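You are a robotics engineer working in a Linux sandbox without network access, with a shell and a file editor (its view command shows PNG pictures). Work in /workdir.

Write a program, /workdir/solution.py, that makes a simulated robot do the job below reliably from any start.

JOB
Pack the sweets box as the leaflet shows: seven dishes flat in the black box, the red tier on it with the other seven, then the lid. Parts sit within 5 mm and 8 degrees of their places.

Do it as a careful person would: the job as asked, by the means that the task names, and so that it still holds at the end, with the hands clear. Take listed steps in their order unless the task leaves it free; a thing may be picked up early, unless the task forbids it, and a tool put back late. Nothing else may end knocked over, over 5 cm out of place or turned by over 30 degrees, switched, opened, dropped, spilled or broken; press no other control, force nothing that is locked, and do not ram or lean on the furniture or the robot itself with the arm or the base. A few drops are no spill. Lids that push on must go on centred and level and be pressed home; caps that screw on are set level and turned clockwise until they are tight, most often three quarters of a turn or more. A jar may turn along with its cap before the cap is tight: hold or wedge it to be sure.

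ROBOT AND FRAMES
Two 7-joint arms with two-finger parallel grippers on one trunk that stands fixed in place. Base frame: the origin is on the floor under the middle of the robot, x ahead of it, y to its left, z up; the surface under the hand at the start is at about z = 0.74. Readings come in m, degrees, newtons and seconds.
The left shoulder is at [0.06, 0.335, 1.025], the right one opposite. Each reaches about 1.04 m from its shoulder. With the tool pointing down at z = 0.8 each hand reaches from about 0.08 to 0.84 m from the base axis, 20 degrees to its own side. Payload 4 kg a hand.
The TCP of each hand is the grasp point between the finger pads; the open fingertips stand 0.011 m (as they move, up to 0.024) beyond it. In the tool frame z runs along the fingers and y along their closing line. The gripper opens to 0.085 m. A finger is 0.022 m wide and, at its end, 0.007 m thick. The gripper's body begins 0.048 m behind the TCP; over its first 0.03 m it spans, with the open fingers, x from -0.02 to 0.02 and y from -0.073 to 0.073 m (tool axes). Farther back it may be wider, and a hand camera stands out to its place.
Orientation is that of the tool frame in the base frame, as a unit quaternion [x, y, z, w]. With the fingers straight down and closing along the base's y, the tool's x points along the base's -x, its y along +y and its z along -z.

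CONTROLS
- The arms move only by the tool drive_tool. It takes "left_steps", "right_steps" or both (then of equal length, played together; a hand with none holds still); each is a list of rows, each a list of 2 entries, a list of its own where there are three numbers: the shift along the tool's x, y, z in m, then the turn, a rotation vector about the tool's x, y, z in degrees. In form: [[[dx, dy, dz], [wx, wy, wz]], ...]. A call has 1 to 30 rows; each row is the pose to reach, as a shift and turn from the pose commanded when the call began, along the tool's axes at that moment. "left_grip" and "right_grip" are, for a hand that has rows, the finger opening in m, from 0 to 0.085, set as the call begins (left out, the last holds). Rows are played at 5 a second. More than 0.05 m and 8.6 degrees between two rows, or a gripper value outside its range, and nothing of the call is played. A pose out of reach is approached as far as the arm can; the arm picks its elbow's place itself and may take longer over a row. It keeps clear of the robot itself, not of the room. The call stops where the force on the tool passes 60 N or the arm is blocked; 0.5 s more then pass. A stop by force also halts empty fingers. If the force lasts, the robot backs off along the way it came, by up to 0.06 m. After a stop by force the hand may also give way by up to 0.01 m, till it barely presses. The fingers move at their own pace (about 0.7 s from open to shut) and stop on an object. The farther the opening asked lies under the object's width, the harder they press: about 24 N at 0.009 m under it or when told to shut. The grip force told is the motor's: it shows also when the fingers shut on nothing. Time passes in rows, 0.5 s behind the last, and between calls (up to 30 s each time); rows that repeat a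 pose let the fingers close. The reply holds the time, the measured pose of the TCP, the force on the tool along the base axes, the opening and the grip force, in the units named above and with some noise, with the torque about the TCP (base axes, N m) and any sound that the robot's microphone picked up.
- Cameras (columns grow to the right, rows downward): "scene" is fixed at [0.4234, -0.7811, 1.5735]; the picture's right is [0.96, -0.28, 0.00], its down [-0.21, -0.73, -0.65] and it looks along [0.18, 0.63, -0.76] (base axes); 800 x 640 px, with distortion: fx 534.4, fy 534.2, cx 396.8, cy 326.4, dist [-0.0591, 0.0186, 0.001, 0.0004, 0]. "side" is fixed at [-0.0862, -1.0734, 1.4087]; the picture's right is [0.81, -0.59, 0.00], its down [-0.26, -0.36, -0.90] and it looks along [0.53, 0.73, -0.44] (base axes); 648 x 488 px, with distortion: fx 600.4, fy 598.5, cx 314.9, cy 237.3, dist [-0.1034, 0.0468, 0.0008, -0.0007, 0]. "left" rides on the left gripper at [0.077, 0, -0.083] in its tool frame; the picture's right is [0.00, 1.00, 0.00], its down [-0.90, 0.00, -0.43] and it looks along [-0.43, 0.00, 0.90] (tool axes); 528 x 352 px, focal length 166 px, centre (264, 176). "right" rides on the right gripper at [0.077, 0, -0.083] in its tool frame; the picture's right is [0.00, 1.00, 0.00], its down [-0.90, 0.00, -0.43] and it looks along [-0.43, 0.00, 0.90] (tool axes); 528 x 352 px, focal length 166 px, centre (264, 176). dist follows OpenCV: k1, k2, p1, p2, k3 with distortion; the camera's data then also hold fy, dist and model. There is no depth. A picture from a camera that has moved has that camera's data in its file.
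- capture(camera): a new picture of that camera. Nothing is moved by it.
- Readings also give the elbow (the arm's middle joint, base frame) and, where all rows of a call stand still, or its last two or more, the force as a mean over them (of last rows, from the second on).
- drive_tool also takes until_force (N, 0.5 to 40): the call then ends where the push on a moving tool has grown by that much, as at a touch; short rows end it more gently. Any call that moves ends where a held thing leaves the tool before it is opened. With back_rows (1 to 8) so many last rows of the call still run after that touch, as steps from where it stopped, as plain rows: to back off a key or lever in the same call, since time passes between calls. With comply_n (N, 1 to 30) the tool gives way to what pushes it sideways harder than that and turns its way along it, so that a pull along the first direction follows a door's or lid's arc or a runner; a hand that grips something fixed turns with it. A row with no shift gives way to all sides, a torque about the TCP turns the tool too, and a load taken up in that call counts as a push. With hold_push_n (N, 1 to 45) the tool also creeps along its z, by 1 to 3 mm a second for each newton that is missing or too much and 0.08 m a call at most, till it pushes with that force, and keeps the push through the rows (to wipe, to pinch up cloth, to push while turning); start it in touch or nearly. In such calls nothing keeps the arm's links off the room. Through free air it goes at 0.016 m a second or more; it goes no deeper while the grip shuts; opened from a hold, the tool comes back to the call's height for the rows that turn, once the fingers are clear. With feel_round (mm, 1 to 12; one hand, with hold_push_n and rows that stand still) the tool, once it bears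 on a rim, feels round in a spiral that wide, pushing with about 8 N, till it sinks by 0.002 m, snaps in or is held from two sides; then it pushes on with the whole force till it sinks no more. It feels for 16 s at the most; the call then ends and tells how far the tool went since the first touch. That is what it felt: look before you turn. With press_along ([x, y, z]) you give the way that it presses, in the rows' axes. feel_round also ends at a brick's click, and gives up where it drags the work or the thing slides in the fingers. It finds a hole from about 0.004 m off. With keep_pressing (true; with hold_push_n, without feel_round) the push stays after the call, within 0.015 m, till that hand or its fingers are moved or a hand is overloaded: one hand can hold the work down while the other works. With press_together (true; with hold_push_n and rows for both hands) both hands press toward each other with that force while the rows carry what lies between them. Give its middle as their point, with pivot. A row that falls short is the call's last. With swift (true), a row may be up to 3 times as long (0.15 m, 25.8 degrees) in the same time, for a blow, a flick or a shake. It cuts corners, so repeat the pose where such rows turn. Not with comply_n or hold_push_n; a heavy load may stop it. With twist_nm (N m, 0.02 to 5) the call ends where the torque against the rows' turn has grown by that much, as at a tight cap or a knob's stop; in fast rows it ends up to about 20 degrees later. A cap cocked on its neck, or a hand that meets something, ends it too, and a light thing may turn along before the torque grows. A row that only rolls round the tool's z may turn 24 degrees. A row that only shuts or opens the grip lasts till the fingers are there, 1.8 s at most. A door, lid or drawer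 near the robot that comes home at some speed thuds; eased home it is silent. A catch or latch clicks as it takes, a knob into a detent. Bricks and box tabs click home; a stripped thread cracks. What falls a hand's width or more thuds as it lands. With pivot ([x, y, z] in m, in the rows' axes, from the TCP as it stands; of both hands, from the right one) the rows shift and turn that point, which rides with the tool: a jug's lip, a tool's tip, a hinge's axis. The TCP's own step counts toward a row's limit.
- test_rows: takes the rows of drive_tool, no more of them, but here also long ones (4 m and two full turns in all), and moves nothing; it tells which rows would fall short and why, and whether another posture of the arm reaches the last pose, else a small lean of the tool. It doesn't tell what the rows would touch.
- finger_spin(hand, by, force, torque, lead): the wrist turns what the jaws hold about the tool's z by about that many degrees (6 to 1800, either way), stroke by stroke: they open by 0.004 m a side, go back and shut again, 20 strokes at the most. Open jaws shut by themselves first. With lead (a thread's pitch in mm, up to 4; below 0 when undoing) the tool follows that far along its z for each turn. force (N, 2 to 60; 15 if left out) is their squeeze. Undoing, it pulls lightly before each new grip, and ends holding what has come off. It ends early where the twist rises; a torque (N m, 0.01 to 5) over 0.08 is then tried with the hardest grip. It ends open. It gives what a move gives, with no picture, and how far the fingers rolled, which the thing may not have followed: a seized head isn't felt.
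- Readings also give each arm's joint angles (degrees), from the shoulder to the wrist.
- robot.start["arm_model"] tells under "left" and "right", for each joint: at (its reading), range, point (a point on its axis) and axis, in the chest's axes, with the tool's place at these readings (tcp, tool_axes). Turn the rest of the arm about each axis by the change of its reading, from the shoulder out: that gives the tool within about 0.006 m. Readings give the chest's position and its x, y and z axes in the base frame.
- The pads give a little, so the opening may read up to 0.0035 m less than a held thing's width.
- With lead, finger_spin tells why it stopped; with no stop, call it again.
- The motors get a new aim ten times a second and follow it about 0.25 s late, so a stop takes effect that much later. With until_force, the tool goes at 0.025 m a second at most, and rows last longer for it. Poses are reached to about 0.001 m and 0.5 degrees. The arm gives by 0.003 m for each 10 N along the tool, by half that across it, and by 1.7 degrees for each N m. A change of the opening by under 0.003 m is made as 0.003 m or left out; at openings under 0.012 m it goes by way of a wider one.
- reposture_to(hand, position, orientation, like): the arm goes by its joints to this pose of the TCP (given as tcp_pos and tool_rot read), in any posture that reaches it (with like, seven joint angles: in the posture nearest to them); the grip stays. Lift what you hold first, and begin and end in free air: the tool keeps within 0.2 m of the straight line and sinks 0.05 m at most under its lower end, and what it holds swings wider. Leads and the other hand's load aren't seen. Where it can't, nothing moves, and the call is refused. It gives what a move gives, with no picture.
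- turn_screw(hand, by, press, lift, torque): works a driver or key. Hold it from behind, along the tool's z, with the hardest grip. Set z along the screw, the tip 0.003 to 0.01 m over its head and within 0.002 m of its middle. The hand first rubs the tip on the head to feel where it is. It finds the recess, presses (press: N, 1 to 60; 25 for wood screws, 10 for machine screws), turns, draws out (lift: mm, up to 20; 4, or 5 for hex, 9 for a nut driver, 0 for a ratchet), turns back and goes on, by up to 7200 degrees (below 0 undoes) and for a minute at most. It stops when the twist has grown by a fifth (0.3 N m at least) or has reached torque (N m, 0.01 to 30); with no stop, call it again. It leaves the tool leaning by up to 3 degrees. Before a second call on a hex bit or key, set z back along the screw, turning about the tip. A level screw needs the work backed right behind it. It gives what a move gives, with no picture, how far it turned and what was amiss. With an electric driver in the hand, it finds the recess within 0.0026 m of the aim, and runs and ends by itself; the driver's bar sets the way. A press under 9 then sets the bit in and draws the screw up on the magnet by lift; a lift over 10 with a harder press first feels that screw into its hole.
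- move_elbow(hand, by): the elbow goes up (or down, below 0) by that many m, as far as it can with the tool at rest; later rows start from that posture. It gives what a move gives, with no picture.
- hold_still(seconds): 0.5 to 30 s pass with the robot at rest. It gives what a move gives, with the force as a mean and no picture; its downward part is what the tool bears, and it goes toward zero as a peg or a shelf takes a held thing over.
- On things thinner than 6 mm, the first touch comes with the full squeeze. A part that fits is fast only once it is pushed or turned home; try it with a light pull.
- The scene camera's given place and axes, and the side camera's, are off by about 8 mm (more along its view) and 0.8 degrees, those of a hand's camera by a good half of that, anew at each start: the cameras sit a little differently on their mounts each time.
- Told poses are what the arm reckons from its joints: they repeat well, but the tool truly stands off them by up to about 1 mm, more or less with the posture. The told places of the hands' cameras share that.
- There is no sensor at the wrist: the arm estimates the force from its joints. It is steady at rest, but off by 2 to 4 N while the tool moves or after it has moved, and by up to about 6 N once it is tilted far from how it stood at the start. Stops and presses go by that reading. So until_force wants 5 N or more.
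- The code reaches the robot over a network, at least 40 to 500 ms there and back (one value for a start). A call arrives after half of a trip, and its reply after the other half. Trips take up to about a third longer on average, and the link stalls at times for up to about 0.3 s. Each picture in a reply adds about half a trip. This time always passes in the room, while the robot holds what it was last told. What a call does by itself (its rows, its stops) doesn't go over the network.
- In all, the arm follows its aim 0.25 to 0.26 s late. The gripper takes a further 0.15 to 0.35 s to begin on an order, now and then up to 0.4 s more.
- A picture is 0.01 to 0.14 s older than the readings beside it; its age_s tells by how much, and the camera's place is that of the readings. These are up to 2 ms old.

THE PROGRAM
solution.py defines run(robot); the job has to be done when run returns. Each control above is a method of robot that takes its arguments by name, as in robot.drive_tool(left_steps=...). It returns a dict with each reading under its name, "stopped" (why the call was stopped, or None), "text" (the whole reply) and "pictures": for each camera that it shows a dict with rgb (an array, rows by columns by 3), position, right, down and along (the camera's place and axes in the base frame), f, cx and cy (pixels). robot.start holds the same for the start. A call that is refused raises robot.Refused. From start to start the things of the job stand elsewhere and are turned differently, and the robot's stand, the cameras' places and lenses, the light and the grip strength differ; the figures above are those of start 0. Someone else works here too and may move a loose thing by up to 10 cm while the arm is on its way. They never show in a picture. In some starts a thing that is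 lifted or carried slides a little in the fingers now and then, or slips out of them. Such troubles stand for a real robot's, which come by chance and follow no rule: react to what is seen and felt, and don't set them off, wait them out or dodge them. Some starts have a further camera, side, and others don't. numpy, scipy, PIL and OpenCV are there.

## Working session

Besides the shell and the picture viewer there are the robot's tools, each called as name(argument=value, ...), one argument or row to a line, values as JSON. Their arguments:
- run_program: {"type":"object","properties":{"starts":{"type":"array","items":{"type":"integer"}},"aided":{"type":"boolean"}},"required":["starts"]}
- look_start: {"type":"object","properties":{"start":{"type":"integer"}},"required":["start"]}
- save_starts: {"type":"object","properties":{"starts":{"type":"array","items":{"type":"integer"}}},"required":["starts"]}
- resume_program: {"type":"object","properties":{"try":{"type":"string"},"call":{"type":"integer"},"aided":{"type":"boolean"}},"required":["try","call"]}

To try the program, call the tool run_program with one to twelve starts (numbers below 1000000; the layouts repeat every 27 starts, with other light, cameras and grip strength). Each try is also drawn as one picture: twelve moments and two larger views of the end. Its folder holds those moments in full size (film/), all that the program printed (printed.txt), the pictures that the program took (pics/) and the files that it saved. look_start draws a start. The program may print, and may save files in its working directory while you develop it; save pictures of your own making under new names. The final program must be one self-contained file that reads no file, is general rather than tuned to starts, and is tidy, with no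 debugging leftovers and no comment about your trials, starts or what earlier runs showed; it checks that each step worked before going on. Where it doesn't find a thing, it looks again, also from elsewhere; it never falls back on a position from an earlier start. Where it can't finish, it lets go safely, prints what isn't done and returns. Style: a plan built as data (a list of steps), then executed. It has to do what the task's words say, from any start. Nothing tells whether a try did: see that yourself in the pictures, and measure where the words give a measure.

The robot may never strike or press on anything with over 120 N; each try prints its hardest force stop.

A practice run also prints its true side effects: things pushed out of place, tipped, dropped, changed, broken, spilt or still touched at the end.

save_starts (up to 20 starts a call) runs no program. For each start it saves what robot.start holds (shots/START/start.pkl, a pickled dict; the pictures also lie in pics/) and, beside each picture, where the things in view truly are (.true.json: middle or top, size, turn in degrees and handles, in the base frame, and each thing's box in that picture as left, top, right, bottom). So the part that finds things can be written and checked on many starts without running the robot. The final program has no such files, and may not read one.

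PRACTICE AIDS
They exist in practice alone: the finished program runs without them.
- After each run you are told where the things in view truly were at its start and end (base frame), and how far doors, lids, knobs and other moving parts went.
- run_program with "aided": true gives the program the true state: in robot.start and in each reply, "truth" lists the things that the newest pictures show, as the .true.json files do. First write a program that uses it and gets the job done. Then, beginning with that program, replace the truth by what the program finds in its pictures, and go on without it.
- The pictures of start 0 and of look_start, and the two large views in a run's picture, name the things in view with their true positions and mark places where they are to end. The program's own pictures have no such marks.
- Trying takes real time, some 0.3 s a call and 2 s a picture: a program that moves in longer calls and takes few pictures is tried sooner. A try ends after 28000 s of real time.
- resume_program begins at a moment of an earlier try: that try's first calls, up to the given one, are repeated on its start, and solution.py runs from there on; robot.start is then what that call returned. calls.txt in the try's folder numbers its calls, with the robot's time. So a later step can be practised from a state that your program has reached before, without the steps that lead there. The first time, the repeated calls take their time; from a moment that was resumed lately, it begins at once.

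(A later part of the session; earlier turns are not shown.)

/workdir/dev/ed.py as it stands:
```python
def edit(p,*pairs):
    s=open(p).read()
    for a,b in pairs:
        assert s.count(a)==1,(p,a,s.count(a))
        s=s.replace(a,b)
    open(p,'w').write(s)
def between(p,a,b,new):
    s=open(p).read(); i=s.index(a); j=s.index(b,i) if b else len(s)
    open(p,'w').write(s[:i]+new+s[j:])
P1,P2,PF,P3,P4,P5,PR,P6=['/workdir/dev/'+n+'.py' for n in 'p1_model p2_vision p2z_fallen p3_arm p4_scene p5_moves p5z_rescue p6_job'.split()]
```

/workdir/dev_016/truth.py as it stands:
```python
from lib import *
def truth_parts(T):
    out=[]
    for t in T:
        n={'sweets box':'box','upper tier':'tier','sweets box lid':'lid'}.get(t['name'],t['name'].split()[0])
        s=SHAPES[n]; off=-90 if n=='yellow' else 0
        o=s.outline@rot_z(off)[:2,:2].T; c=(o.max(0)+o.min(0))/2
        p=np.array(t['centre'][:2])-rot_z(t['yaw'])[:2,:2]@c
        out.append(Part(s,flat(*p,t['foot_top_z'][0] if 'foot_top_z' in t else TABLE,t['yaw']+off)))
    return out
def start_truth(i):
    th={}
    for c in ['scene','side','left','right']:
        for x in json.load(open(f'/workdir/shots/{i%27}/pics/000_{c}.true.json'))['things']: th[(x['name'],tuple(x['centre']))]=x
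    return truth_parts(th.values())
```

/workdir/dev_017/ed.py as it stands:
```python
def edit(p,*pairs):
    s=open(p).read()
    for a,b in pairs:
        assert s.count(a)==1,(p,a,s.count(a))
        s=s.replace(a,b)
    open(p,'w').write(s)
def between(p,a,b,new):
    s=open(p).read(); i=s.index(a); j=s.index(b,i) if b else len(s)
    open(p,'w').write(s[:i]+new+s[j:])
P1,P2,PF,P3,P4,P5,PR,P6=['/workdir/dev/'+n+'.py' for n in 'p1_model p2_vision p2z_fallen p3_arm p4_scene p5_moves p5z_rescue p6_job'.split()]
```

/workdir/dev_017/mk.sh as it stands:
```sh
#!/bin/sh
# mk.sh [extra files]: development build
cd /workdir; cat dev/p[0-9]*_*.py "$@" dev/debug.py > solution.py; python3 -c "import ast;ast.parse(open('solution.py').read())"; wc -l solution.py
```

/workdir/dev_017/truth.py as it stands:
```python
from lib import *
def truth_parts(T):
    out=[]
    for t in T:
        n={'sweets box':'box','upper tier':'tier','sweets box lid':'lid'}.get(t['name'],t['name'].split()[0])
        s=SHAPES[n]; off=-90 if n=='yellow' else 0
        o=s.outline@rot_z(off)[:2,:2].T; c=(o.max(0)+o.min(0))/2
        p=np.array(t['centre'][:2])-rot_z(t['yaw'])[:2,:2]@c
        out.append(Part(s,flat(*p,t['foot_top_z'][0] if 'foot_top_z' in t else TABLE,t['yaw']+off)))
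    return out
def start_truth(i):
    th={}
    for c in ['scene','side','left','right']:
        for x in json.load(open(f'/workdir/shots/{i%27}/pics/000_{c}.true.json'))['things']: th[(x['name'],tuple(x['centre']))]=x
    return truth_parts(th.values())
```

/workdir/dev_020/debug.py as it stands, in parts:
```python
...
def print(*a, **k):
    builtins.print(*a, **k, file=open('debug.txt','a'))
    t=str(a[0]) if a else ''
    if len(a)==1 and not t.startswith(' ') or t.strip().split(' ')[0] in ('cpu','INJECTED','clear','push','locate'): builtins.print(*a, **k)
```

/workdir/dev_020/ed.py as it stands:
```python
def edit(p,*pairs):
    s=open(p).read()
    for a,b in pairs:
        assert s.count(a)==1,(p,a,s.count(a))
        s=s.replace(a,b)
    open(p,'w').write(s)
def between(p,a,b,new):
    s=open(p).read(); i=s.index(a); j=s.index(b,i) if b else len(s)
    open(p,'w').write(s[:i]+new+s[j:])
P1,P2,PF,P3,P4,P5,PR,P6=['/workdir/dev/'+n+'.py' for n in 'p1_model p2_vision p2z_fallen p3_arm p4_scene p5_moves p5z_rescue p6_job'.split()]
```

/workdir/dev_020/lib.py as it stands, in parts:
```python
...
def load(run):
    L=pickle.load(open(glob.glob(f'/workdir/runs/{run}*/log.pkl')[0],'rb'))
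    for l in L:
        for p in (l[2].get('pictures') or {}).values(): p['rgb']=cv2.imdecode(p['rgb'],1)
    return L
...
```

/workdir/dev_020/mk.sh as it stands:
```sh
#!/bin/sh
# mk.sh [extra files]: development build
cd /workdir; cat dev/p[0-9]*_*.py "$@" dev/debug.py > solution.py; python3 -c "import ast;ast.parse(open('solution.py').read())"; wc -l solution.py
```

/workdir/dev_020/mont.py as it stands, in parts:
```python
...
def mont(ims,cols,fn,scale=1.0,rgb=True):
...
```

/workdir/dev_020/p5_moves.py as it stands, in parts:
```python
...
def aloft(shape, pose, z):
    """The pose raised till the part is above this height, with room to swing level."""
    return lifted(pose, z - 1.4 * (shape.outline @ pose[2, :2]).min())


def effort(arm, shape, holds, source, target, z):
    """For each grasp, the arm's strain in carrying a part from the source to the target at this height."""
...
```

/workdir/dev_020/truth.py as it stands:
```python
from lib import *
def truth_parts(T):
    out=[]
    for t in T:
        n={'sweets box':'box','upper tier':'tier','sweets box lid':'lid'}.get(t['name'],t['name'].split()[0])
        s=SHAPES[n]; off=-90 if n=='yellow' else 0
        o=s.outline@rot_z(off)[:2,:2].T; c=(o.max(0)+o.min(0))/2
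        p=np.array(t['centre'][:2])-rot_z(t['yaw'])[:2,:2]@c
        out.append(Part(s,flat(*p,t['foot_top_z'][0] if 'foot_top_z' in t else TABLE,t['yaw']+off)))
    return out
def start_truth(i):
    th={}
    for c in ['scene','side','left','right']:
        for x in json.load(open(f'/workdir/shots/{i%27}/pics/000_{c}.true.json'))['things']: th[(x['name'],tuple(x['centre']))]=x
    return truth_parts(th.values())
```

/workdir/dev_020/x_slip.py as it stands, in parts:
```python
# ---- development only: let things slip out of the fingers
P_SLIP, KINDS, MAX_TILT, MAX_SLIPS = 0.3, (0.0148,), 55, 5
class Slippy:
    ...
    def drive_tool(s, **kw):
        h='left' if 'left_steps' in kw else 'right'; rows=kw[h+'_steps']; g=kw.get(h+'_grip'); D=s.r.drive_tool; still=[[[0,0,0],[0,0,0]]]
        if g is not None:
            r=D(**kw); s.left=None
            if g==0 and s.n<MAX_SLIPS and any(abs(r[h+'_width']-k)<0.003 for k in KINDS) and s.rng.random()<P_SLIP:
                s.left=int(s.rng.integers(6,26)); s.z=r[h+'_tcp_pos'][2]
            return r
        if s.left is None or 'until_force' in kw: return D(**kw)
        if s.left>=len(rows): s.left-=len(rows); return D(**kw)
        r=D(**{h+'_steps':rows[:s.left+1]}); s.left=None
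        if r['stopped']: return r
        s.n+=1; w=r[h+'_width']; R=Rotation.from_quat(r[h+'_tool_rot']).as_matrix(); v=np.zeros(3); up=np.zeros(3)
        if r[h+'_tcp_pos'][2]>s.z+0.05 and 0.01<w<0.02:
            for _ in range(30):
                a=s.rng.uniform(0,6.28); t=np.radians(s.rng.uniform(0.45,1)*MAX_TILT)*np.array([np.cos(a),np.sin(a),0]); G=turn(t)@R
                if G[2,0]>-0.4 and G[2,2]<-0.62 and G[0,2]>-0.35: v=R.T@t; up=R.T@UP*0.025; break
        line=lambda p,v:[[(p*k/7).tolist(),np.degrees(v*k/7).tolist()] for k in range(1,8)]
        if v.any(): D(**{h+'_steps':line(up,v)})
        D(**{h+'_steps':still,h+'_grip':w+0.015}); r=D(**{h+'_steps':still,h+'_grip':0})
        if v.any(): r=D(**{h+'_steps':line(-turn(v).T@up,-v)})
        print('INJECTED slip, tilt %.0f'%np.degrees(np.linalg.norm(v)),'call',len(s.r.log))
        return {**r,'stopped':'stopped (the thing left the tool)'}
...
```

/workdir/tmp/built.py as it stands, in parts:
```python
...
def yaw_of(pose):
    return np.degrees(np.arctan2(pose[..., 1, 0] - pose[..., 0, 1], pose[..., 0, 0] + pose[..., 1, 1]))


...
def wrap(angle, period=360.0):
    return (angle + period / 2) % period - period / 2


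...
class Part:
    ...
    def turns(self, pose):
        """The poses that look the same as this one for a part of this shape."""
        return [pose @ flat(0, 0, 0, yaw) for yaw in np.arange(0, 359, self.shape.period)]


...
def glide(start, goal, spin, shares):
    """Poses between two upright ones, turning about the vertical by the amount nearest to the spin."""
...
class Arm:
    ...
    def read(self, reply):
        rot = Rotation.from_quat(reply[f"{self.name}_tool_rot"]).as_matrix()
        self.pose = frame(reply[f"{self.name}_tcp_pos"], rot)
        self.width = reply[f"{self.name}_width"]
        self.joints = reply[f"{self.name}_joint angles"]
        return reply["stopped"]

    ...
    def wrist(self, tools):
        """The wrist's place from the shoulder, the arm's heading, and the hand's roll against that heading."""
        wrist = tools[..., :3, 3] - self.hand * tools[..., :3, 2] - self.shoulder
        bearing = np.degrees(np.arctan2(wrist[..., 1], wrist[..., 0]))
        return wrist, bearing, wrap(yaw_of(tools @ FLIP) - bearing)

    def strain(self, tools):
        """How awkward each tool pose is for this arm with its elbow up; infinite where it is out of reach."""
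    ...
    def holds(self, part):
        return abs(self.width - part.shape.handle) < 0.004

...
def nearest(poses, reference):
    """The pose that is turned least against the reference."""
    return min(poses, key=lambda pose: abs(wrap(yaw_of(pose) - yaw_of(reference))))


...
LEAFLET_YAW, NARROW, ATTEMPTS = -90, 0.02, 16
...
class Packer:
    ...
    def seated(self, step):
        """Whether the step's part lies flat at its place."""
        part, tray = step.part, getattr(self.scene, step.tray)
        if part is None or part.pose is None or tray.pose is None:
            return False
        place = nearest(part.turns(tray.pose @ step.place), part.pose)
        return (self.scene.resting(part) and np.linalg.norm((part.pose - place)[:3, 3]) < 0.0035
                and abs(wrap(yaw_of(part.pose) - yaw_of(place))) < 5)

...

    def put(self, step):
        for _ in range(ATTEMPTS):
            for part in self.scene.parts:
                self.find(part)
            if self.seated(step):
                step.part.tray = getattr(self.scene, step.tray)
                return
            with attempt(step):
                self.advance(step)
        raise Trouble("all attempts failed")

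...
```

```bash
cd /workdir && export OMP_NUM_THREADS=1; python3 - <<'EOF'
import sys; sys.path.insert(0,'/workdir/dev')
from ed import *
between(P5,'def effort(','@dataclass\nclass Move','''def effort(arm, shape, holds, source, target, z):
    """For each grasp, the arm's strain in carrying a part from the source to the target at this height."""
    first, last = aloft(shape, source, z), aloft(shape, target, z)
    tools = np.array([first, last, source, target])[:, None] @ holds
    _, bearings, rolls = arm.wrist(tools)
    spins = bearings[1] + rolls[1] - bearings[0] - rolls[0]
    spins = np.round(spins + wrap(yaw_of(target) - yaw_of(source) - spins))
    ends, worst = arm.strain(tools), np.zeros(len(holds))
    for spin in np.unique(spins):
        between = np.array(glide(first, last, spin, np.linspace(0, 1, 9)[1:-1]))
        worst[spins == spin] = arm.strain(between[:, None] @ holds[spins == spin]).max(0)
    return 0.6 * ends[::2].max(0) + ends[1::2].max(0) + 0.2 * worst + np.abs(spins) / 380


''')
EOF
sed -n '/^def effort/,/^class Move/p' dev/p5_moves.py; cat tmp/pl.py; (time python3 tmp/pl.py 0 > /tmp/pl0.txt) 2>&1 | grep real & python3 tmp/pl.py 1 > /tmp/pl1.txt; wait; cat /tmp/pl0.txt /tmp/pl1.txt | cut -c1-220
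```

```text
def effort(arm, shape, holds, source, target, z):
    """For each grasp, the arm's strain in carrying a part from the source to the target at this height."""
    first, last = aloft(shape, source, z), aloft(shape, target, z)
    tools = np.array([first, last, source, target])[:, None] @ holds
    _, bearings, rolls = arm.wrist(tools)
    spins = bearings[1] + rolls[1] - bearings[0] - rolls[0]
    spins = np.round(spins + wrap(yaw_of(target) - yaw_of(source) - spins))
    ends, worst = arm.strain(tools), np.zeros(len(holds))
    for spin in np.unique(spins):
        between = np.array(glide(first, last, spin, np.linspace(0, 1, 9)[1:-1]))
        worst[spins == spin] = arm.strain(between[:, None] @ holds[spins == spin]).max(0)
    return 0.6 * ends[::2].max(0) + ends[1::2].max(0) + 0.2 * worst + np.abs(spins) / 380


@dataclass
class Move:
import sys; sys.path.insert(0,'dev')
from truth import *
class R: pass
for i in range(int(sys.argv[1]),27,2):
    r=R(); r.start=pickle.load(open(f'shots/{i}/start.pkl','rb')); arms=[Arm(r,h) for h in('left','right')]
    parts=start_truth(i); by=lambda n:[p for p in parts if p.name==n]
    box,tier,lid=by('box')[0],by('tier')[0],by('lid')[0]
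    box.pose=min(box.turns(box.pose),key=lambda p:abs(wrap(yaw_of(p)+90)))
    spots=table_spots(parts,box.pose[:2,3]); on=flat(0,0,BOX_HEIGHT-FOOT,0)
    steps=[(n,box,p) for n,p in PLACES['box']]+[('tier',box,on)]+[(n,tier,p) for n,p in PLACES['tier'] if n!='orange']+[('lid',tier,flat(0,0,BOX_HEIGHT,0))]
    last=arms[1]; t=time.time(); print(i,end=': ')
    for n,tray,pl in steps:
        for k in range(3):
            try: m=plan_move({a:0.7*(a is not last) for a in arms},[p for p in by(n) if p.tray is None],tray.pose@pl,parts,spots)
            except Trouble as e: print('FAIL',n,end=' '); break
            last=m.arm; tl=np.degrees(np.arcsin(m.grasp[2,0]))
            print('%s%s %s%.0f/%.1f'%('' if m.final else '*',n[:3],m.arm.name[0].upper(),tl,m.cost),end=' ')
            m.part.pose=m.target
            if m.final: m.part.tray=tray; m.part.pose=tray.pose@pl; break
    print(round(time.time()-t))
real	1m6.266s
0: red R0/1.2 red L0/1.4 gre L15/4.8 blu L0/0.4 *yel L8/10.4 yel R0/6.6 whi L8/1.0 yel L0/0.3 tie L15/1.4 pur R0/1.6 tea R0/0.4 pur R0/0.7 tea R8/0.4 pin R0/0.0 pin R0/0.3 lid R27/3.4 6
2: red L0/1.4 red L0/0.9 gre L0/4.9 blu L0/0.4 yel L0/5.8 whi L0/0.1 yel L8/1.7 tie L0/1.5 pur L8/1.6 tea R8/2.1 pur R15/1.1 tea R8/1.0 pin R15/1.7 pin R0/0.3 lid R27/2.1 4
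4: red L0/1.0 red L0/0.5 gre L15/4.8 blu L0/0.4 yel L0/5.7 whi L27/3.1 yel L0/0.9 tie L27/3.7 pur R8/1.2 tea R0/0.1 pur R0/0.7 tea R8/1.2 pin R0/2.4 pin R8/2.0 lid R15/1.1 2
6: red L0/1.4 red L0/0.6 gre L0/4.7 blu L-10/5.0 yel L0/6.1 whi L0/0.0 yel L0/0.8 tie L8/0.8 pur L0/1.1 tea R0/0.8 pur R8/1.3 tea R0/1.1 pin R8/0.6 pin R0/0.7 lid R21/2.6 4
8: red L8/1.3 red L0/0.6 gre L15/4.7 blu L0/0.5 *yel L0/9.6 yel R0/6.3 whi L8/0.9 yel L15/2.1 tie L15/1.4 pur R8/1.5 tea R0/0.8 pur R0/0.6 tea R0/0.6 pin R0/3.8 pin R8/1.1 lid R21/2.2 5
10: red R0/0.6 red L8/1.7 gre R-10/6.2 blu R0/0.8 *yel L27/13.8 yel R0/6.5 whi L15/1.4 yel L15/1.2 tie R0/1.6 pur R8/0.4 tea R0/0.7 pur R0/0.2 tea R0/0.6 pin R0/0.1 pin R0/0.9 lid R8/0.3 5
12: red R0/1.0 red L-10/4.9 gre R0/6.0 blu R0/0.5 yel R0/6.3 whi L21/2.6 yel R8/2.5 tie R8/0.7 pur R0/0.5 tea R8/0.8 pur R8/1.9 tea R-10/1.7 pin R0/0.2 pin R0/0.1 lid R8/0.7 4
14: red L8/1.5 red L0/0.7 gre L0/4.8 blu L0/0.3 yel L0/7.2 whi L0/0.0 yel L0/0.9 tie L8/1.4 pur L8/0.3 tea R0/1.4 pur R15/1.7 *tea R21/6.1 tea L0/1.5 pin R8/1.7 pin R0/0.5 lid R27/2.4 7
16: red L0/1.0 red L0/0.5 gre L8/5.2 blu L0/0.4 yel L0/6.5 whi L0/0.1 yel L15/2.0 tie L27/4.4 pur L0/0.6 tea R8/1.1 pur R0/1.3 tea R0/0.8 pin R8/0.8 pin R0/0.4 lid R15/0.8 4
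18: red R0/1.0 red L0/3.9 gre L21/6.3 blu L0/0.6 yel R0/6.5 whi R15/1.3 yel L27/4.2 tie R15/2.8 pur R0/0.3 tea R0/0.9 pur R0/1.1 tea R8/1.3 pin R0/0.7 pin R0/0.4 lid R15/0.7 4
20: red L8/1.2 red L0/0.3 gre L15/4.4 blu L0/0.4 *yel L27/11.8 yel R0/6.5 whi L8/0.9 yel L8/0.6 tie L33/3.2 pur R8/1.6 tea R0/0.5 pur R0/0.9 tea R0/1.4 pin R0/0.7 pin R0/0.3 lid R21/2.4 5
22: red L0/0.7 red L0/0.7 gre L0/4.8 blu L0/0.5 yel L0/7.3 whi L0/0.0 yel L15/1.8 tie L8/0.9 pur L8/1.0 tea R0/1.4 pur R15/1.1 tea R0/0.6 pin R0/0.1 pin R0/0.8 lid R21/1.2 4
24: red L0/0.9 red L0/0.8 gre L0/4.7 blu L0/0.5 yel L0/6.1 whi L27/2.5 yel L0/0.2 tie L0/0.7 pur L0/1.3 tea R8/1.9 pur R0/0.7 tea R15/1.2 pin R-10/5.5 pin R0/0.1 lid R21/1.8 5
26: red L15/1.8 red L0/0.5 gre L8/4.9 blu L0/0.4 *yel L0/9.6 yel R0/6.3 whi L8/1.0 yel L21/4.5 tie L21/2.0 pur L15/1.4 tea R0/1.5 pur R8/0.6 tea R8/0.6 pin R8/0.8 pin R0/0.3 lid R27/2.9 8
1: red L8/1.2 red L0/0.5 gre L15/4.7 blu L0/0.5 *yel L21/11.2 yel R0/6.3 whi L0/0.9 yel L8/0.7 tie L15/2.0 pur R8/1.0 tea R0/0.5 pur R15/1.2 tea R0/0.3 pin R8/0.9 *pin R21/6.0 pin L0/0.9 lid R21/3.1 11
3: red L0/1.0 red L-10/1.6 gre L0/4.7 blu L0/0.9 yel L0/5.7 whi L0/0.1 yel L0/0.0 tie L0/0.1 pur R21/5.3 tea L21/2.8 pur R15/3.7 tea R-10/3.0 pin L0/3.3 pin R0/1.0 lid R33/4.3 4
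5: red R0/0.9 red L0/1.5 gre L15/4.7 blu L0/0.3 yel R0/6.5 whi L21/2.3 yel L15/1.3 tie L15/1.5 pur L15/0.7 tea R0/1.1 pur R0/0.9 tea R0/0.2 pin R0/0.2 pin R-10/1.4 lid R15/1.7 4
7: red L8/1.9 red L0/0.5 gre L15/4.5 blu L0/0.4 *yel L21/11.4 yel R0/6.4 whi L15/1.8 yel L0/1.0 tie L27/2.9 pur L15/1.0 tea R0/1.1 pur R0/0.3 tea R0/1.2 pin R8/0.8 pin R8/2.1 lid R21/1.6 5
9: red R0/1.0 red L0/2.2 gre L8/6.2 blu L0/0.5 yel R0/8.0 whi R15/1.1 yel L8/0.9 tie L21/1.3 pur R0/1.8 tea R0/0.4 pur R27/2.6 tea R8/0.5 pin R8/0.2 pin R0/0.4 lid R27/2.7 5
11: red L8/1.3 red L0/0.6 gre L8/4.7 blu L0/0.5 *yel L15/10.5 yel R0/6.4 whi L0/0.8 yel L0/0.7 tie L15/1.4 pur R8/2.0 tea R0/0.1 pur R15/1.7 tea R0/1.9 pin R8/0.4 pin R0/4.7 lid R27/3.5 5
13: red L0/1.2 red L-10/1.6 gre L0/4.8 blu L0/0.6 yel L0/5.8 whi L0/0.0 yel L0/0.0 tie L0/0.1 pur L0/0.4 tea R8/1.1 pur R33/4.3 tea R15/3.8 pin R8/0.3 pin R0/0.4 lid R21/2.2 3
15: red L8/1.2 red L0/0.5 gre L8/4.6 blu L0/0.4 *yel L0/10.4 yel R0/6.7 whi L8/0.9 yel L8/1.1 tie L21/1.7 pur R0/0.9 tea R0/0.9 pur R-10/2.3 tea R15/1.6 pin R8/0.2 pin R0/0.3 lid R21/1.8 4
17: red R0/0.9 red L0/1.0 gre L8/4.7 blu L0/0.3 *yel L8/10.3 yel R0/6.5 whi L8/0.9 yel L0/0.1 tie L15/1.3 pur R0/1.1 tea R0/0.3 pur R0/0.7 tea R0/0.2 pin R0/0.1 pin R0/0.3 lid R15/1.6 5
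19: red L8/1.6 red L0/0.5 gre L0/4.9 blu L0/0.3 *yel L0/9.5 yel R0/6.2 whi L8/0.9 yel L8/0.6 tie L8/1.2 pur L15/1.9 tea R0/1.4 pur R-10/5.7 tea R15/1.3 pin R8/0.5 pin R0/0.1 lid R21/1.4 4
21: red L8/1.0 red L0/0.4 gre L15/4.5 blu L0/0.4 yel L0/7.3 whi L0/0.0 yel L21/2.8 tie L27/4.1 pur L8/0.6 tea R0/1.3 pur R0/0.5 tea R0/0.4 pin R8/0.2 pin R0/0.6 lid R21/1.7 4
23: red L8/1.3 red L0/0.8 gre L0/4.7 blu L0/0.3 yel L0/6.5 whi L15/0.9 yel L8/1.2 tie L8/1.4 pur L8/0.7 tea R0/1.1 pur R0/1.7 tea R0/0.2 pin R8/1.0 pin R0/0.1 lid R21/1.8 5
25: red L0/1.0 red L0/0.6 gre L15/4.7 blu L0/0.5 yel L0/6.2 whi L0/0.1 yel L8/1.1 tie L15/1.8 pur L8/0.6 tea R0/2.2 *pur R33/7.8 pur L0/1.3 tea R8/1.1 pin R15/1.0 pin R0/0.3 lid R33/5.4 10
```

```bash
cd /workdir && grep -n "nearest(" dev_016/p6_job.py dev_017/p6_job.py | cut -c1-200; python3 - <<'EOF'
import sys; sys.path.insert(0,'/workdir/dev')
from truth import *
for i in range(27):
    P=start_truth(i); print(i,[(p.name,round(yaw_of(p.pose))) for p in P if not p.shape.dish],end='; ')
im=cv2.imread('start0/pics/000_scene.png'); print(im.shape)
L=load('021_start12')
ks=[k for k,l in enumerate(L) if l[0]=='capture'][:14]
ims=[cv2.resize(list(L[k][2]['pictures'].values())[0]['rgb'],None,fx=1.5,fy=1.5,interpolation=cv2.INTER_CUBIC) for k in (ks[2],ks[3])]
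f=cv2.imread('runs/021_start12/film/11_676s.png')[...,::-1]; print(f.shape)
h,w=f.shape[:2]; ims.append(cv2.resize(f[int(.1*h):int(.52*h),int(.08*w):int(.58*w)],(792,528),interpolation=cv2.INTER_CUBIC))
mont(ims,2,'tmp/m1.png')
EOF
```

```text
dev_016/p6_job.py:92:        scene.box.pose = nearest(scene.box.turns(scene.box.pose), flat(0, 0, 0, LEAFLET_YAW))
dev_016/p6_job.py:187:                move.target = nearest(part.turns(scene.rest(tray) @ step.place), move.target)
dev_016/p6_job.py:245:        place = nearest(part.turns(tray.pose @ step.place), part.pose)
dev_016/p6_job.py:317:                print('   inspect', *['%s %.2f %s' % (o.kind, fits[o.part].share if o.part in fits else 0, show(o.part.pose, nearest(o.part.turns(tray.pose @ o.place), o.part.pos
dev_017/p6_job.py:92:        scene.box.pose = nearest(scene.box.turns(scene.box.pose), flat(0, 0, 0, LEAFLET_YAW))
dev_017/p6_job.py:187:                move.target = nearest(part.turns(scene.rest(tray) @ step.place), move.target)
dev_017/p6_job.py:245:        place = nearest(part.turns(tray.pose @ step.place), part.pose)
dev_017/p6_job.py:317:                print('   inspect', *['%s %.2f %s' % (o.kind, fits[o.part].share if o.part in fits else 0, show(o.part.pose, nearest(o.part.turns(tray.pose @ o.place), o.part.pos
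0 [('box', -90), ('tier', -87), ('lid', -97)]; 1 [('box', -85), ('tier', -90), ('lid', -90)]; 2 [('box', 164), ('tier', -93), ('lid', -173)]; 3 [('box', -76), ('tier', -65), ('lid', -77)]; 4 [('box', -96), ('tier', -102), ('lid', 178)]; 5 [('box', -91), ('tier', -84), ('lid', -9)]; 6 [('box', -90), ('tier', -86), ('lid', -98)]; 7 [('box', -80), ('tier', -96), ('lid', -89)]; 8 [('box', -177), ('tier', -88), ('lid', -93)]; 9 [('box', -84), ('tier', -84), ('lid', 10)]; 10 [('box', -20), ('tier', -98), ('lid', 173)]; 11 [('box', -83), ('tier', -77), ('lid', -88)]; 12 [('box', -98), ('tier', -99), ('lid', 75)]; 13 [('box', -84), ('tier', -174), ('lid', -79)]; 14 [('box', -94), ('tier', -91), ('lid', 2)]; 15 [('box', -175), ('tier', -83), ('lid', -91)]; 16 [('box', -97), ('tier', -96), ('lid', 3)]; 17 [('box', -92), ('tier', -79), ('lid', -94)]; 18 [('box', -103), ('tier', 71), ('lid', -84)]; 19 [('box', -103), ('tier', -93), ('lid', -99)]; 20 [('box', -82), ('tier', -101), ('lid', -100)]; 21 [('box', -87), ('tier', 10), ('lid', -95)]; 22 [('box', -92), ('tier', -78), ('lid', 10)]; 23 [('box', -98), ('tier', -92), ('lid', -161)]; 24 [('box', -84), ('tier', -99), ('lid', -94)]; 25 [('box', 4), ('tier', -82), ('lid', -88)]; 26 [('box', -87), ('tier', 101), ('lid', -90)]; (640, 800, 3)
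(400, 640, 3)
```

View /workdir/tmp/m1.png

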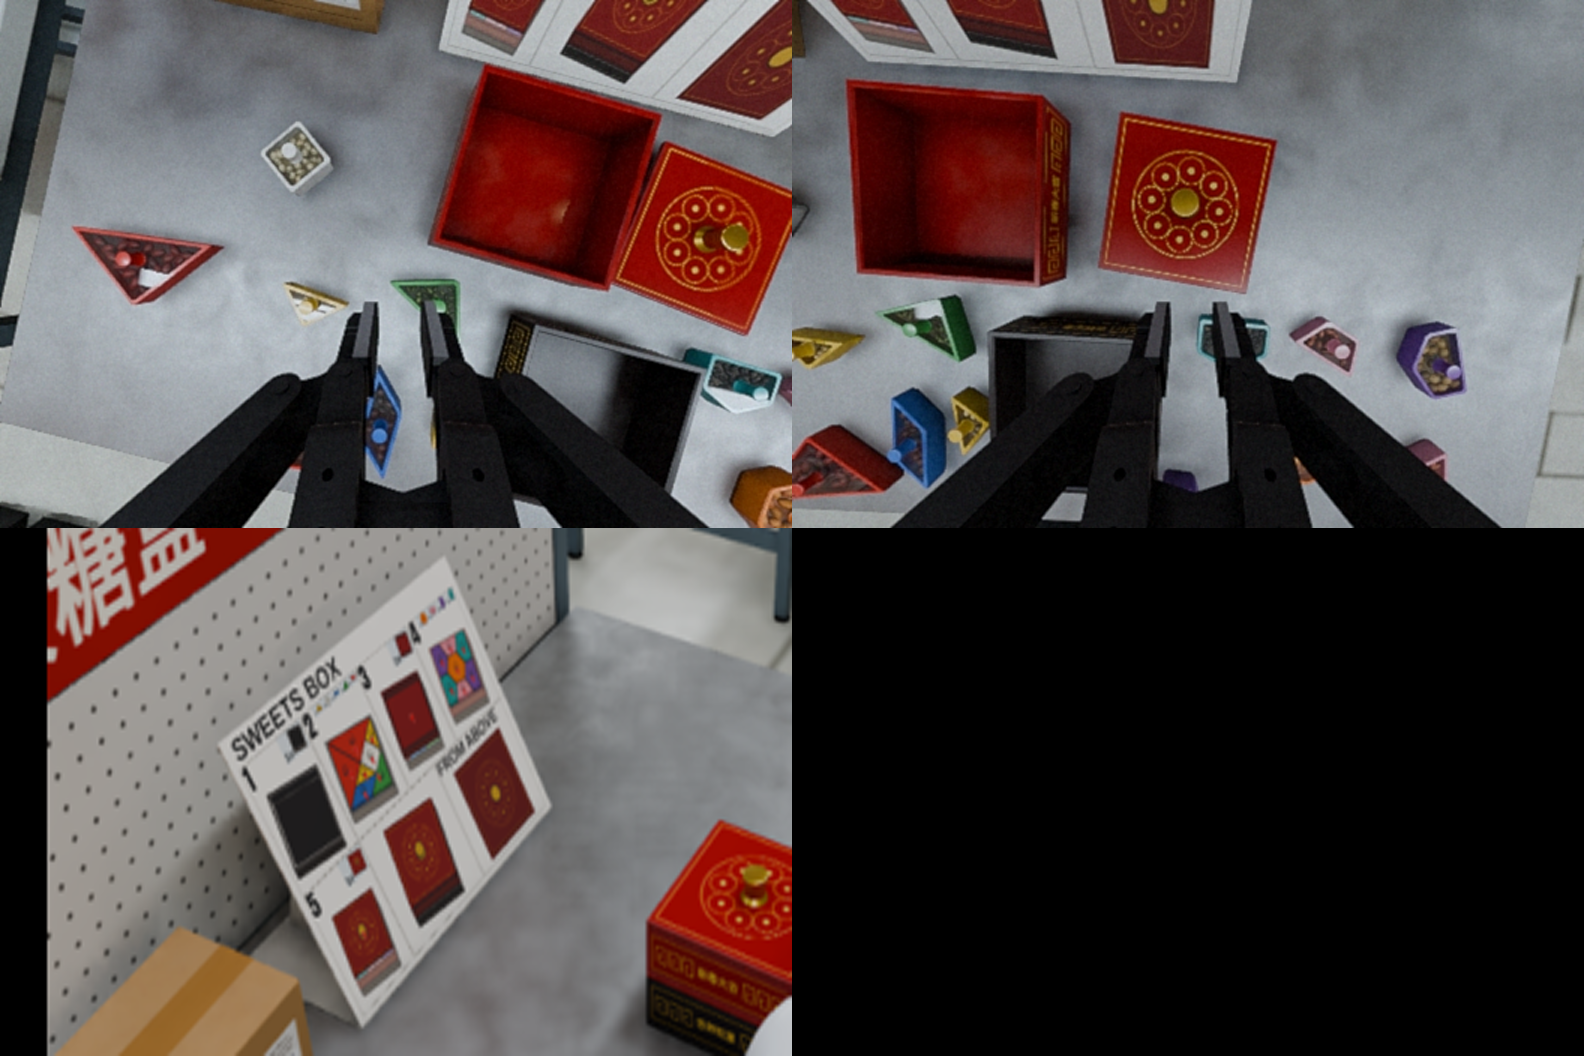

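```bash
cd /workdir && export OMP_NUM_THREADS=1; python3 - <<'EOF'
import sys; sys.path.insert(0,'/workdir/dev')
from ed import *
edit(P6,('''    def put(self, step):
        for _ in range(ATTEMPTS):''','''    def put(self, step):
        """Work at the step till its part is seated; a seated tier counts as turned like the box, as on the leaflet."""
        for _ in range(ATTEMPTS):'''),
('''                step.part.tray = getattr(self.scene, step.tray)
                return
''','''                part, tray = step.part, getattr(self.scene, step.tray)
                part.tray, part.pose = tray, nearest(part.turns(part.pose), tray.pose @ step.place)
                return
'''))
s=open('dev/x_slip.py').read()
s=s.replace('0.3, (0.0148,), 55, 5','1.0, (0.006, 0.0292), 55, 4').replace("s.n<MAX_SLIPS and","s.n<MAX_SLIPS*(1+(r[h+'_width']>0.02)) and").replace('integers(6,26)','integers(7,28)')
s+='''
_plan=make_plan
def make_plan(): return [s for s in _plan() if s.action=='survey' or s.kind in ('tier','lid')]
'''
open('dev/x_cover.py','w').write(s)
EOF
sh dev/mk.sh dev/x_cover.py
```

```text
2138 solution.py
```

run_program(
  starts=[3,4,13],
)

```text
start 3: the program ran to its end; ended at 314 s after 134 calls; force stops 0; side effects: none; picture: runs/022_start3/film.png
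truly, at the start (base frame, m): sweets box middle [0.574, 0.148, 0.769], turned -76.0 degrees; upper tier middle [0.791, 0.324, 0.772], turned -65.0 degrees; sweets box lid middle [0.849, 0.05, 0.759], turned -77.0 degrees; red red date dish middle [0.477, 0.588, 0.762], turned -153.0 degrees; red red date dish middle [0.417, 0.392, 0.762], turned 101.0 degrees; green pumpkin seed dish middle [0.617, 0.338, 0.762], turned 18.0 degrees; blue dried plum dish middle [0.475, 0.267, 0.762], turned 6.0 degrees; white lotus seed dish middle [0.556, 0.438, 0.762], turned -4.0 degrees; yellow candied ginger dish middle [0.525, 0.36, 0.762], turned 10.0 degrees; yellow candied ginger dish middle [0.69, 0.503, 0.762], turned -59.0 degrees; teal melon seed dish middle [0.558, -0.259, 0.762], turned -156.0 degrees; teal melon seed dish middle [0.731, -0.071, 0.762], turned 15.0 degrees; purple longan dish middle [0.778, -0.169, 0.762], turned 84.0 degrees; purple longan dish middle [0.702, -0.342, 0.762], turned 81.0 degrees; pink peanut dish middle [0.576, -0.105, 0.762], turned 86.0 degrees; pink peanut dish middle [0.653, -0.077, 0.762], turned 90.0 degrees
truly, at the end (base frame, m): sweets box middle [0.798, 0.282, 0.769], turned -32.0 degrees; upper tier middle [0.787, 0.286, 0.827], turned -30.0 degrees; sweets box lid middle [0.875, 0.046, 0.759], turned -86.0 degrees; red red date dish middle [0.477, 0.588, 0.762], turned -153.0 degrees; red red date dish middle [0.417, 0.392, 0.762], turned 101.0 degrees; green pumpkin seed dish middle [0.617, 0.338, 0.762], turned 18.0 degrees; blue dried plum dish middle [0.475, 0.267, 0.762], turned 6.0 degrees; white lotus seed dish middle [0.556, 0.438, 0.762], turned -4.0 degrees; yellow candied ginger dish middle [0.525,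 0.36, 0.762], turned 10.0 degrees; yellow candied ginger dish middle [0.69, 0.503, 0.762], turned -59.0 degrees; teal melon seed dish middle [0.558, -0.259, 0.762], turned -156.0 degrees; teal melon seed dish middle [0.731, -0.071, 0.762], turned 15.0 degrees; purple longan dish middle [0.778, -0.169, 0.762], turned 84.0 degrees; purple longan dish middle [0.702, -0.342, 0.762], turned 81.0 degrees; pink peanut dish middle [0.576, -0.105, 0.762], turned 86.0 degrees; pink peanut dish middle [0.653, -0.077, 0.762], turned 90.0 degrees
INJECTED slip, tilt 0 call 42
move the tier part: the left arm was stopped (the thing left the tool)
move the tier part: it has been moved
INJECTED slip, tilt 0 call 71
move the tier part: the left arm was stopped (the thing left the tool)
set the tier part aside: it cannot be lined up with its place
set the tier part aside: the left arm fell short
put on the tier: the box part is nowhere to be seen
Not done: put on the tier; put on the lid
cpu 60 calls 135 pictures 48

start 4: the program ran to its end; ended at 760 s after 300 calls; force stops 0; side effects: none; picture: runs/022_start4/film.png
truly, at the start (base frame, m): sweets box middle [0.545, 0.026, 0.769], turned -96.0 degrees; upper tier middle [0.837, 0.051, 0.772], turned -102.0 degrees; sweets box lid middle [0.8, -0.162, 0.759], turned 178.0 degrees; red red date dish middle [0.625, 0.318, 0.762], turned -3.0 degrees; red red date dish middle [0.512, 0.296, 0.762], turned 82.0 degrees; green pumpkin seed dish middle [0.683, 0.202, 0.762], turned 1.0 degrees; blue dried plum dish middle [0.556, 0.159, 0.762], turned -10.0 degrees; white lotus seed dish middle [0.904, 0.243, 0.762], turned -92.0 degrees; yellow candied ginger dish middle [0.599, 0.226, 0.762], turned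 -9.0 degrees; yellow candied ginger dish middle [0.683, 0.451, 0.762], turned 135.0 degrees; teal melon seed dish middle [0.432, -0.378, 0.762], turned 134.0 degrees; teal melon seed dish middle [0.551, -0.142, 0.762], turned -100.0 degrees; purple longan dish middle [0.663, -0.382, 0.762], turned 169.0 degrees; purple longan dish middle [0.443, -0.234, 0.762], turned 39.0 degrees; pink peanut dish middle [0.531, -0.438, 0.762], turned 89.0 degrees; pink peanut dish middle [0.795, -0.356, 0.762], turned 104.0 degrees
truly, at the end (base frame, m): sweets box middle [0.544, 0.026, 0.769], turned -95.0 degrees; upper tier middle [0.544, 0.026, 0.824], turned -95.0 degrees; sweets box lid middle [0.544, 0.027, 0.869], turned 175.0 degrees; red red date dish middle [0.625, 0.318, 0.762], turned -3.0 degrees; red red date dish middle [0.512, 0.296, 0.762], turned 82.0 degrees; green pumpkin seed dish middle [0.679, 0.216, 0.762], turned -3.0 degrees; blue dried plum dish middle [0.556, 0.159, 0.762], turned -10.0 degrees; white lotus seed dish middle [0.904, 0.243, 0.762], turned -92.0 degrees; yellow candied ginger dish middle [0.599, 0.226, 0.762], turned -9.0 degrees; yellow candied ginger dish middle [0.683, 0.451, 0.762], turned 135.0 degrees; teal melon seed dish middle [0.432, -0.378, 0.762], turned 134.0 degrees; teal melon seed dish middle [0.551, -0.142, 0.762], turned -100.0 degrees; purple longan dish middle [0.663, -0.382, 0.762], turned 169.0 degrees; purple longan dish middle [0.443, -0.234, 0.762], turned 39.0 degrees; pink peanut dish middle [0.531, -0.438, 0.762], turned 89.0 degrees; pink peanut dish middle [0.795, -0.356, 0.762], turned 104.0 degrees
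move the tier part: it has been moved
INJECTED slip, tilt 0 call 47
move the tier part: the left arm was stopped (the thing left the tool)
   locate tier tilt 22 share 0.82 [0.716 0.084 0.769] call 58
clear tier left tilt 22 rel 30 call 65
INJECTED slip, tilt 0 call 74
move the tier part: the left arm was stopped (the thing left the tool)
   locate tier tilt 10 share 0.85 [0.742 0.101 0.753] call 82
INJECTED slip, tilt 0 call 98
move the tier part: the left arm was stopped (the thing left the tool)
   locate tier tilt 1 share 0.76 [ 0.495 -0.004  0.798] call 131
INJECTED slip, tilt 0 call 149
move the tier part: the left arm was stopped (the thing left the tool)
move the lid part: the right arm was stopped in row 8 (right hand): the held thing left the tool; the commanded pose is now the measured one
INJECTED slip, tilt 0 call 199
move the lid part: the right arm was stopped (the thing left the tool)
INJECTED slip, tilt 0 call 213
move the lid part: the right arm was stopped (the thing left the tool)
INJECTED slip, tilt 0 call 236
move the lid part: the right arm was stopped (the thing left the tool)
INJECTED slip, tilt 0 call 250
move the lid part: the right arm was stopped (the thing left the tool)
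   locate lid tilt 44 share 0.85 [ 0.684 -0.058  0.8  ] call 261
clear lid right tilt 45 rel 52 call 268
The box is packed.
cpu 113 calls 301 pictures 84

start 13: the program ran to its end; ended at 323 s after 138 calls; force stops 0; side effects: none; picture: runs/022_start13/film.png
truly, at the start (base frame, m): sweets box middle [0.531, 0.065, 0.769], turned -84.0 degrees; upper tier middle [0.747, 0.209, 0.772], turned -174.0 degrees; sweets box lid middle [0.811, -0.026, 0.759], turned -79.0 degrees; red red date dish middle [0.443, 0.499, 0.762], turned -7.0 degrees; red red date dish middle [0.404, 0.308, 0.762], turned 97.0 degrees; green pumpkin seed dish middle [0.744, 0.404, 0.762], turned -86.0 degrees; blue dried plum dish middle [0.49, 0.208, 0.762], turned 12.0 degrees; white lotus seed dish middle [0.629, 0.366, 0.762], turned 13.0 degrees; yellow candied ginger dish middle [0.506, 0.315, 0.762], turned 0.0 degrees; yellow candied ginger dish middle [0.661, 0.542, 0.762], turned -71.0 degrees; teal melon seed dish middle [0.73, -0.344, 0.762], turned -171.0 degrees; teal melon seed dish middle [0.822, -0.214, 0.762], turned -162.0 degrees; purple longan dish middle [0.907, -0.205, 0.762], turned -175.0 degrees; purple longan dish middle [0.497, -0.149, 0.762], turned 3.0 degrees; pink peanut dish middle [0.609, -0.436, 0.762], turned -8.0 degrees; pink peanut dish middle [0.656, -0.099, 0.762], turned -39.0 degrees
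truly, at the end (base frame, m): sweets box middle [0.53, 0.065, 0.769], turned -84.0 degrees; upper tier middle [0.581, 0.07, 0.828], turned -175.0 degrees; sweets box lid middle [0.811, -0.026, 0.759], turned -79.0 degrees; red red date dish middle [0.443, 0.499, 0.762], turned -7.0 degrees; red red date dish middle [0.404, 0.308, 0.762], turned 97.0 degrees; green pumpkin seed dish middle [0.744, 0.404, 0.762], turned -86.0 degrees; blue dried plum dish middle [0.49, 0.208, 0.762], turned 12.0 degrees; white lotus seed dish middle [0.629, 0.366, 0.762], turned 13.0 degrees; yellow candied ginger dish middle [0.506, 0.315, 0.762], turned 0.0 degrees; yellow candied ginger dish middle [0.661, 0.542, 0.762], turned -71.0 degrees; teal melon seed dish middle [0.73, -0.344, 0.762], turned -171.0 degrees; teal melon seed dish middle [0.822, -0.214, 0.762], turned -162.0 degrees; purple longan dish middle [0.907, -0.205, 0.762], turned -175.0 degrees; purple longan dish middle [0.497, -0.149, 0.762], turned 3.0 degrees; pink peanut dish middle [0.609, -0.436, 0.762], turned -8.0 degrees; pink peanut dish middle [0.656, -0.099, 0.762], turned -39.0 degrees
INJECTED slip, tilt 0 call 43
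move the tier part: the left arm was stopped (the thing left the tool)
INJECTED slip, tilt 0 call 65
move the tier part: the left arm was stopped (the thing left the tool)
INJECTED slip, tilt 0 call 89
move the tier part: the left arm was stopped (the thing left the tool)
put on the tier: the box part is nowhere to be seen
Not done: put on the tier; put on the lid
cpu 55 calls 139 pictures 47
```

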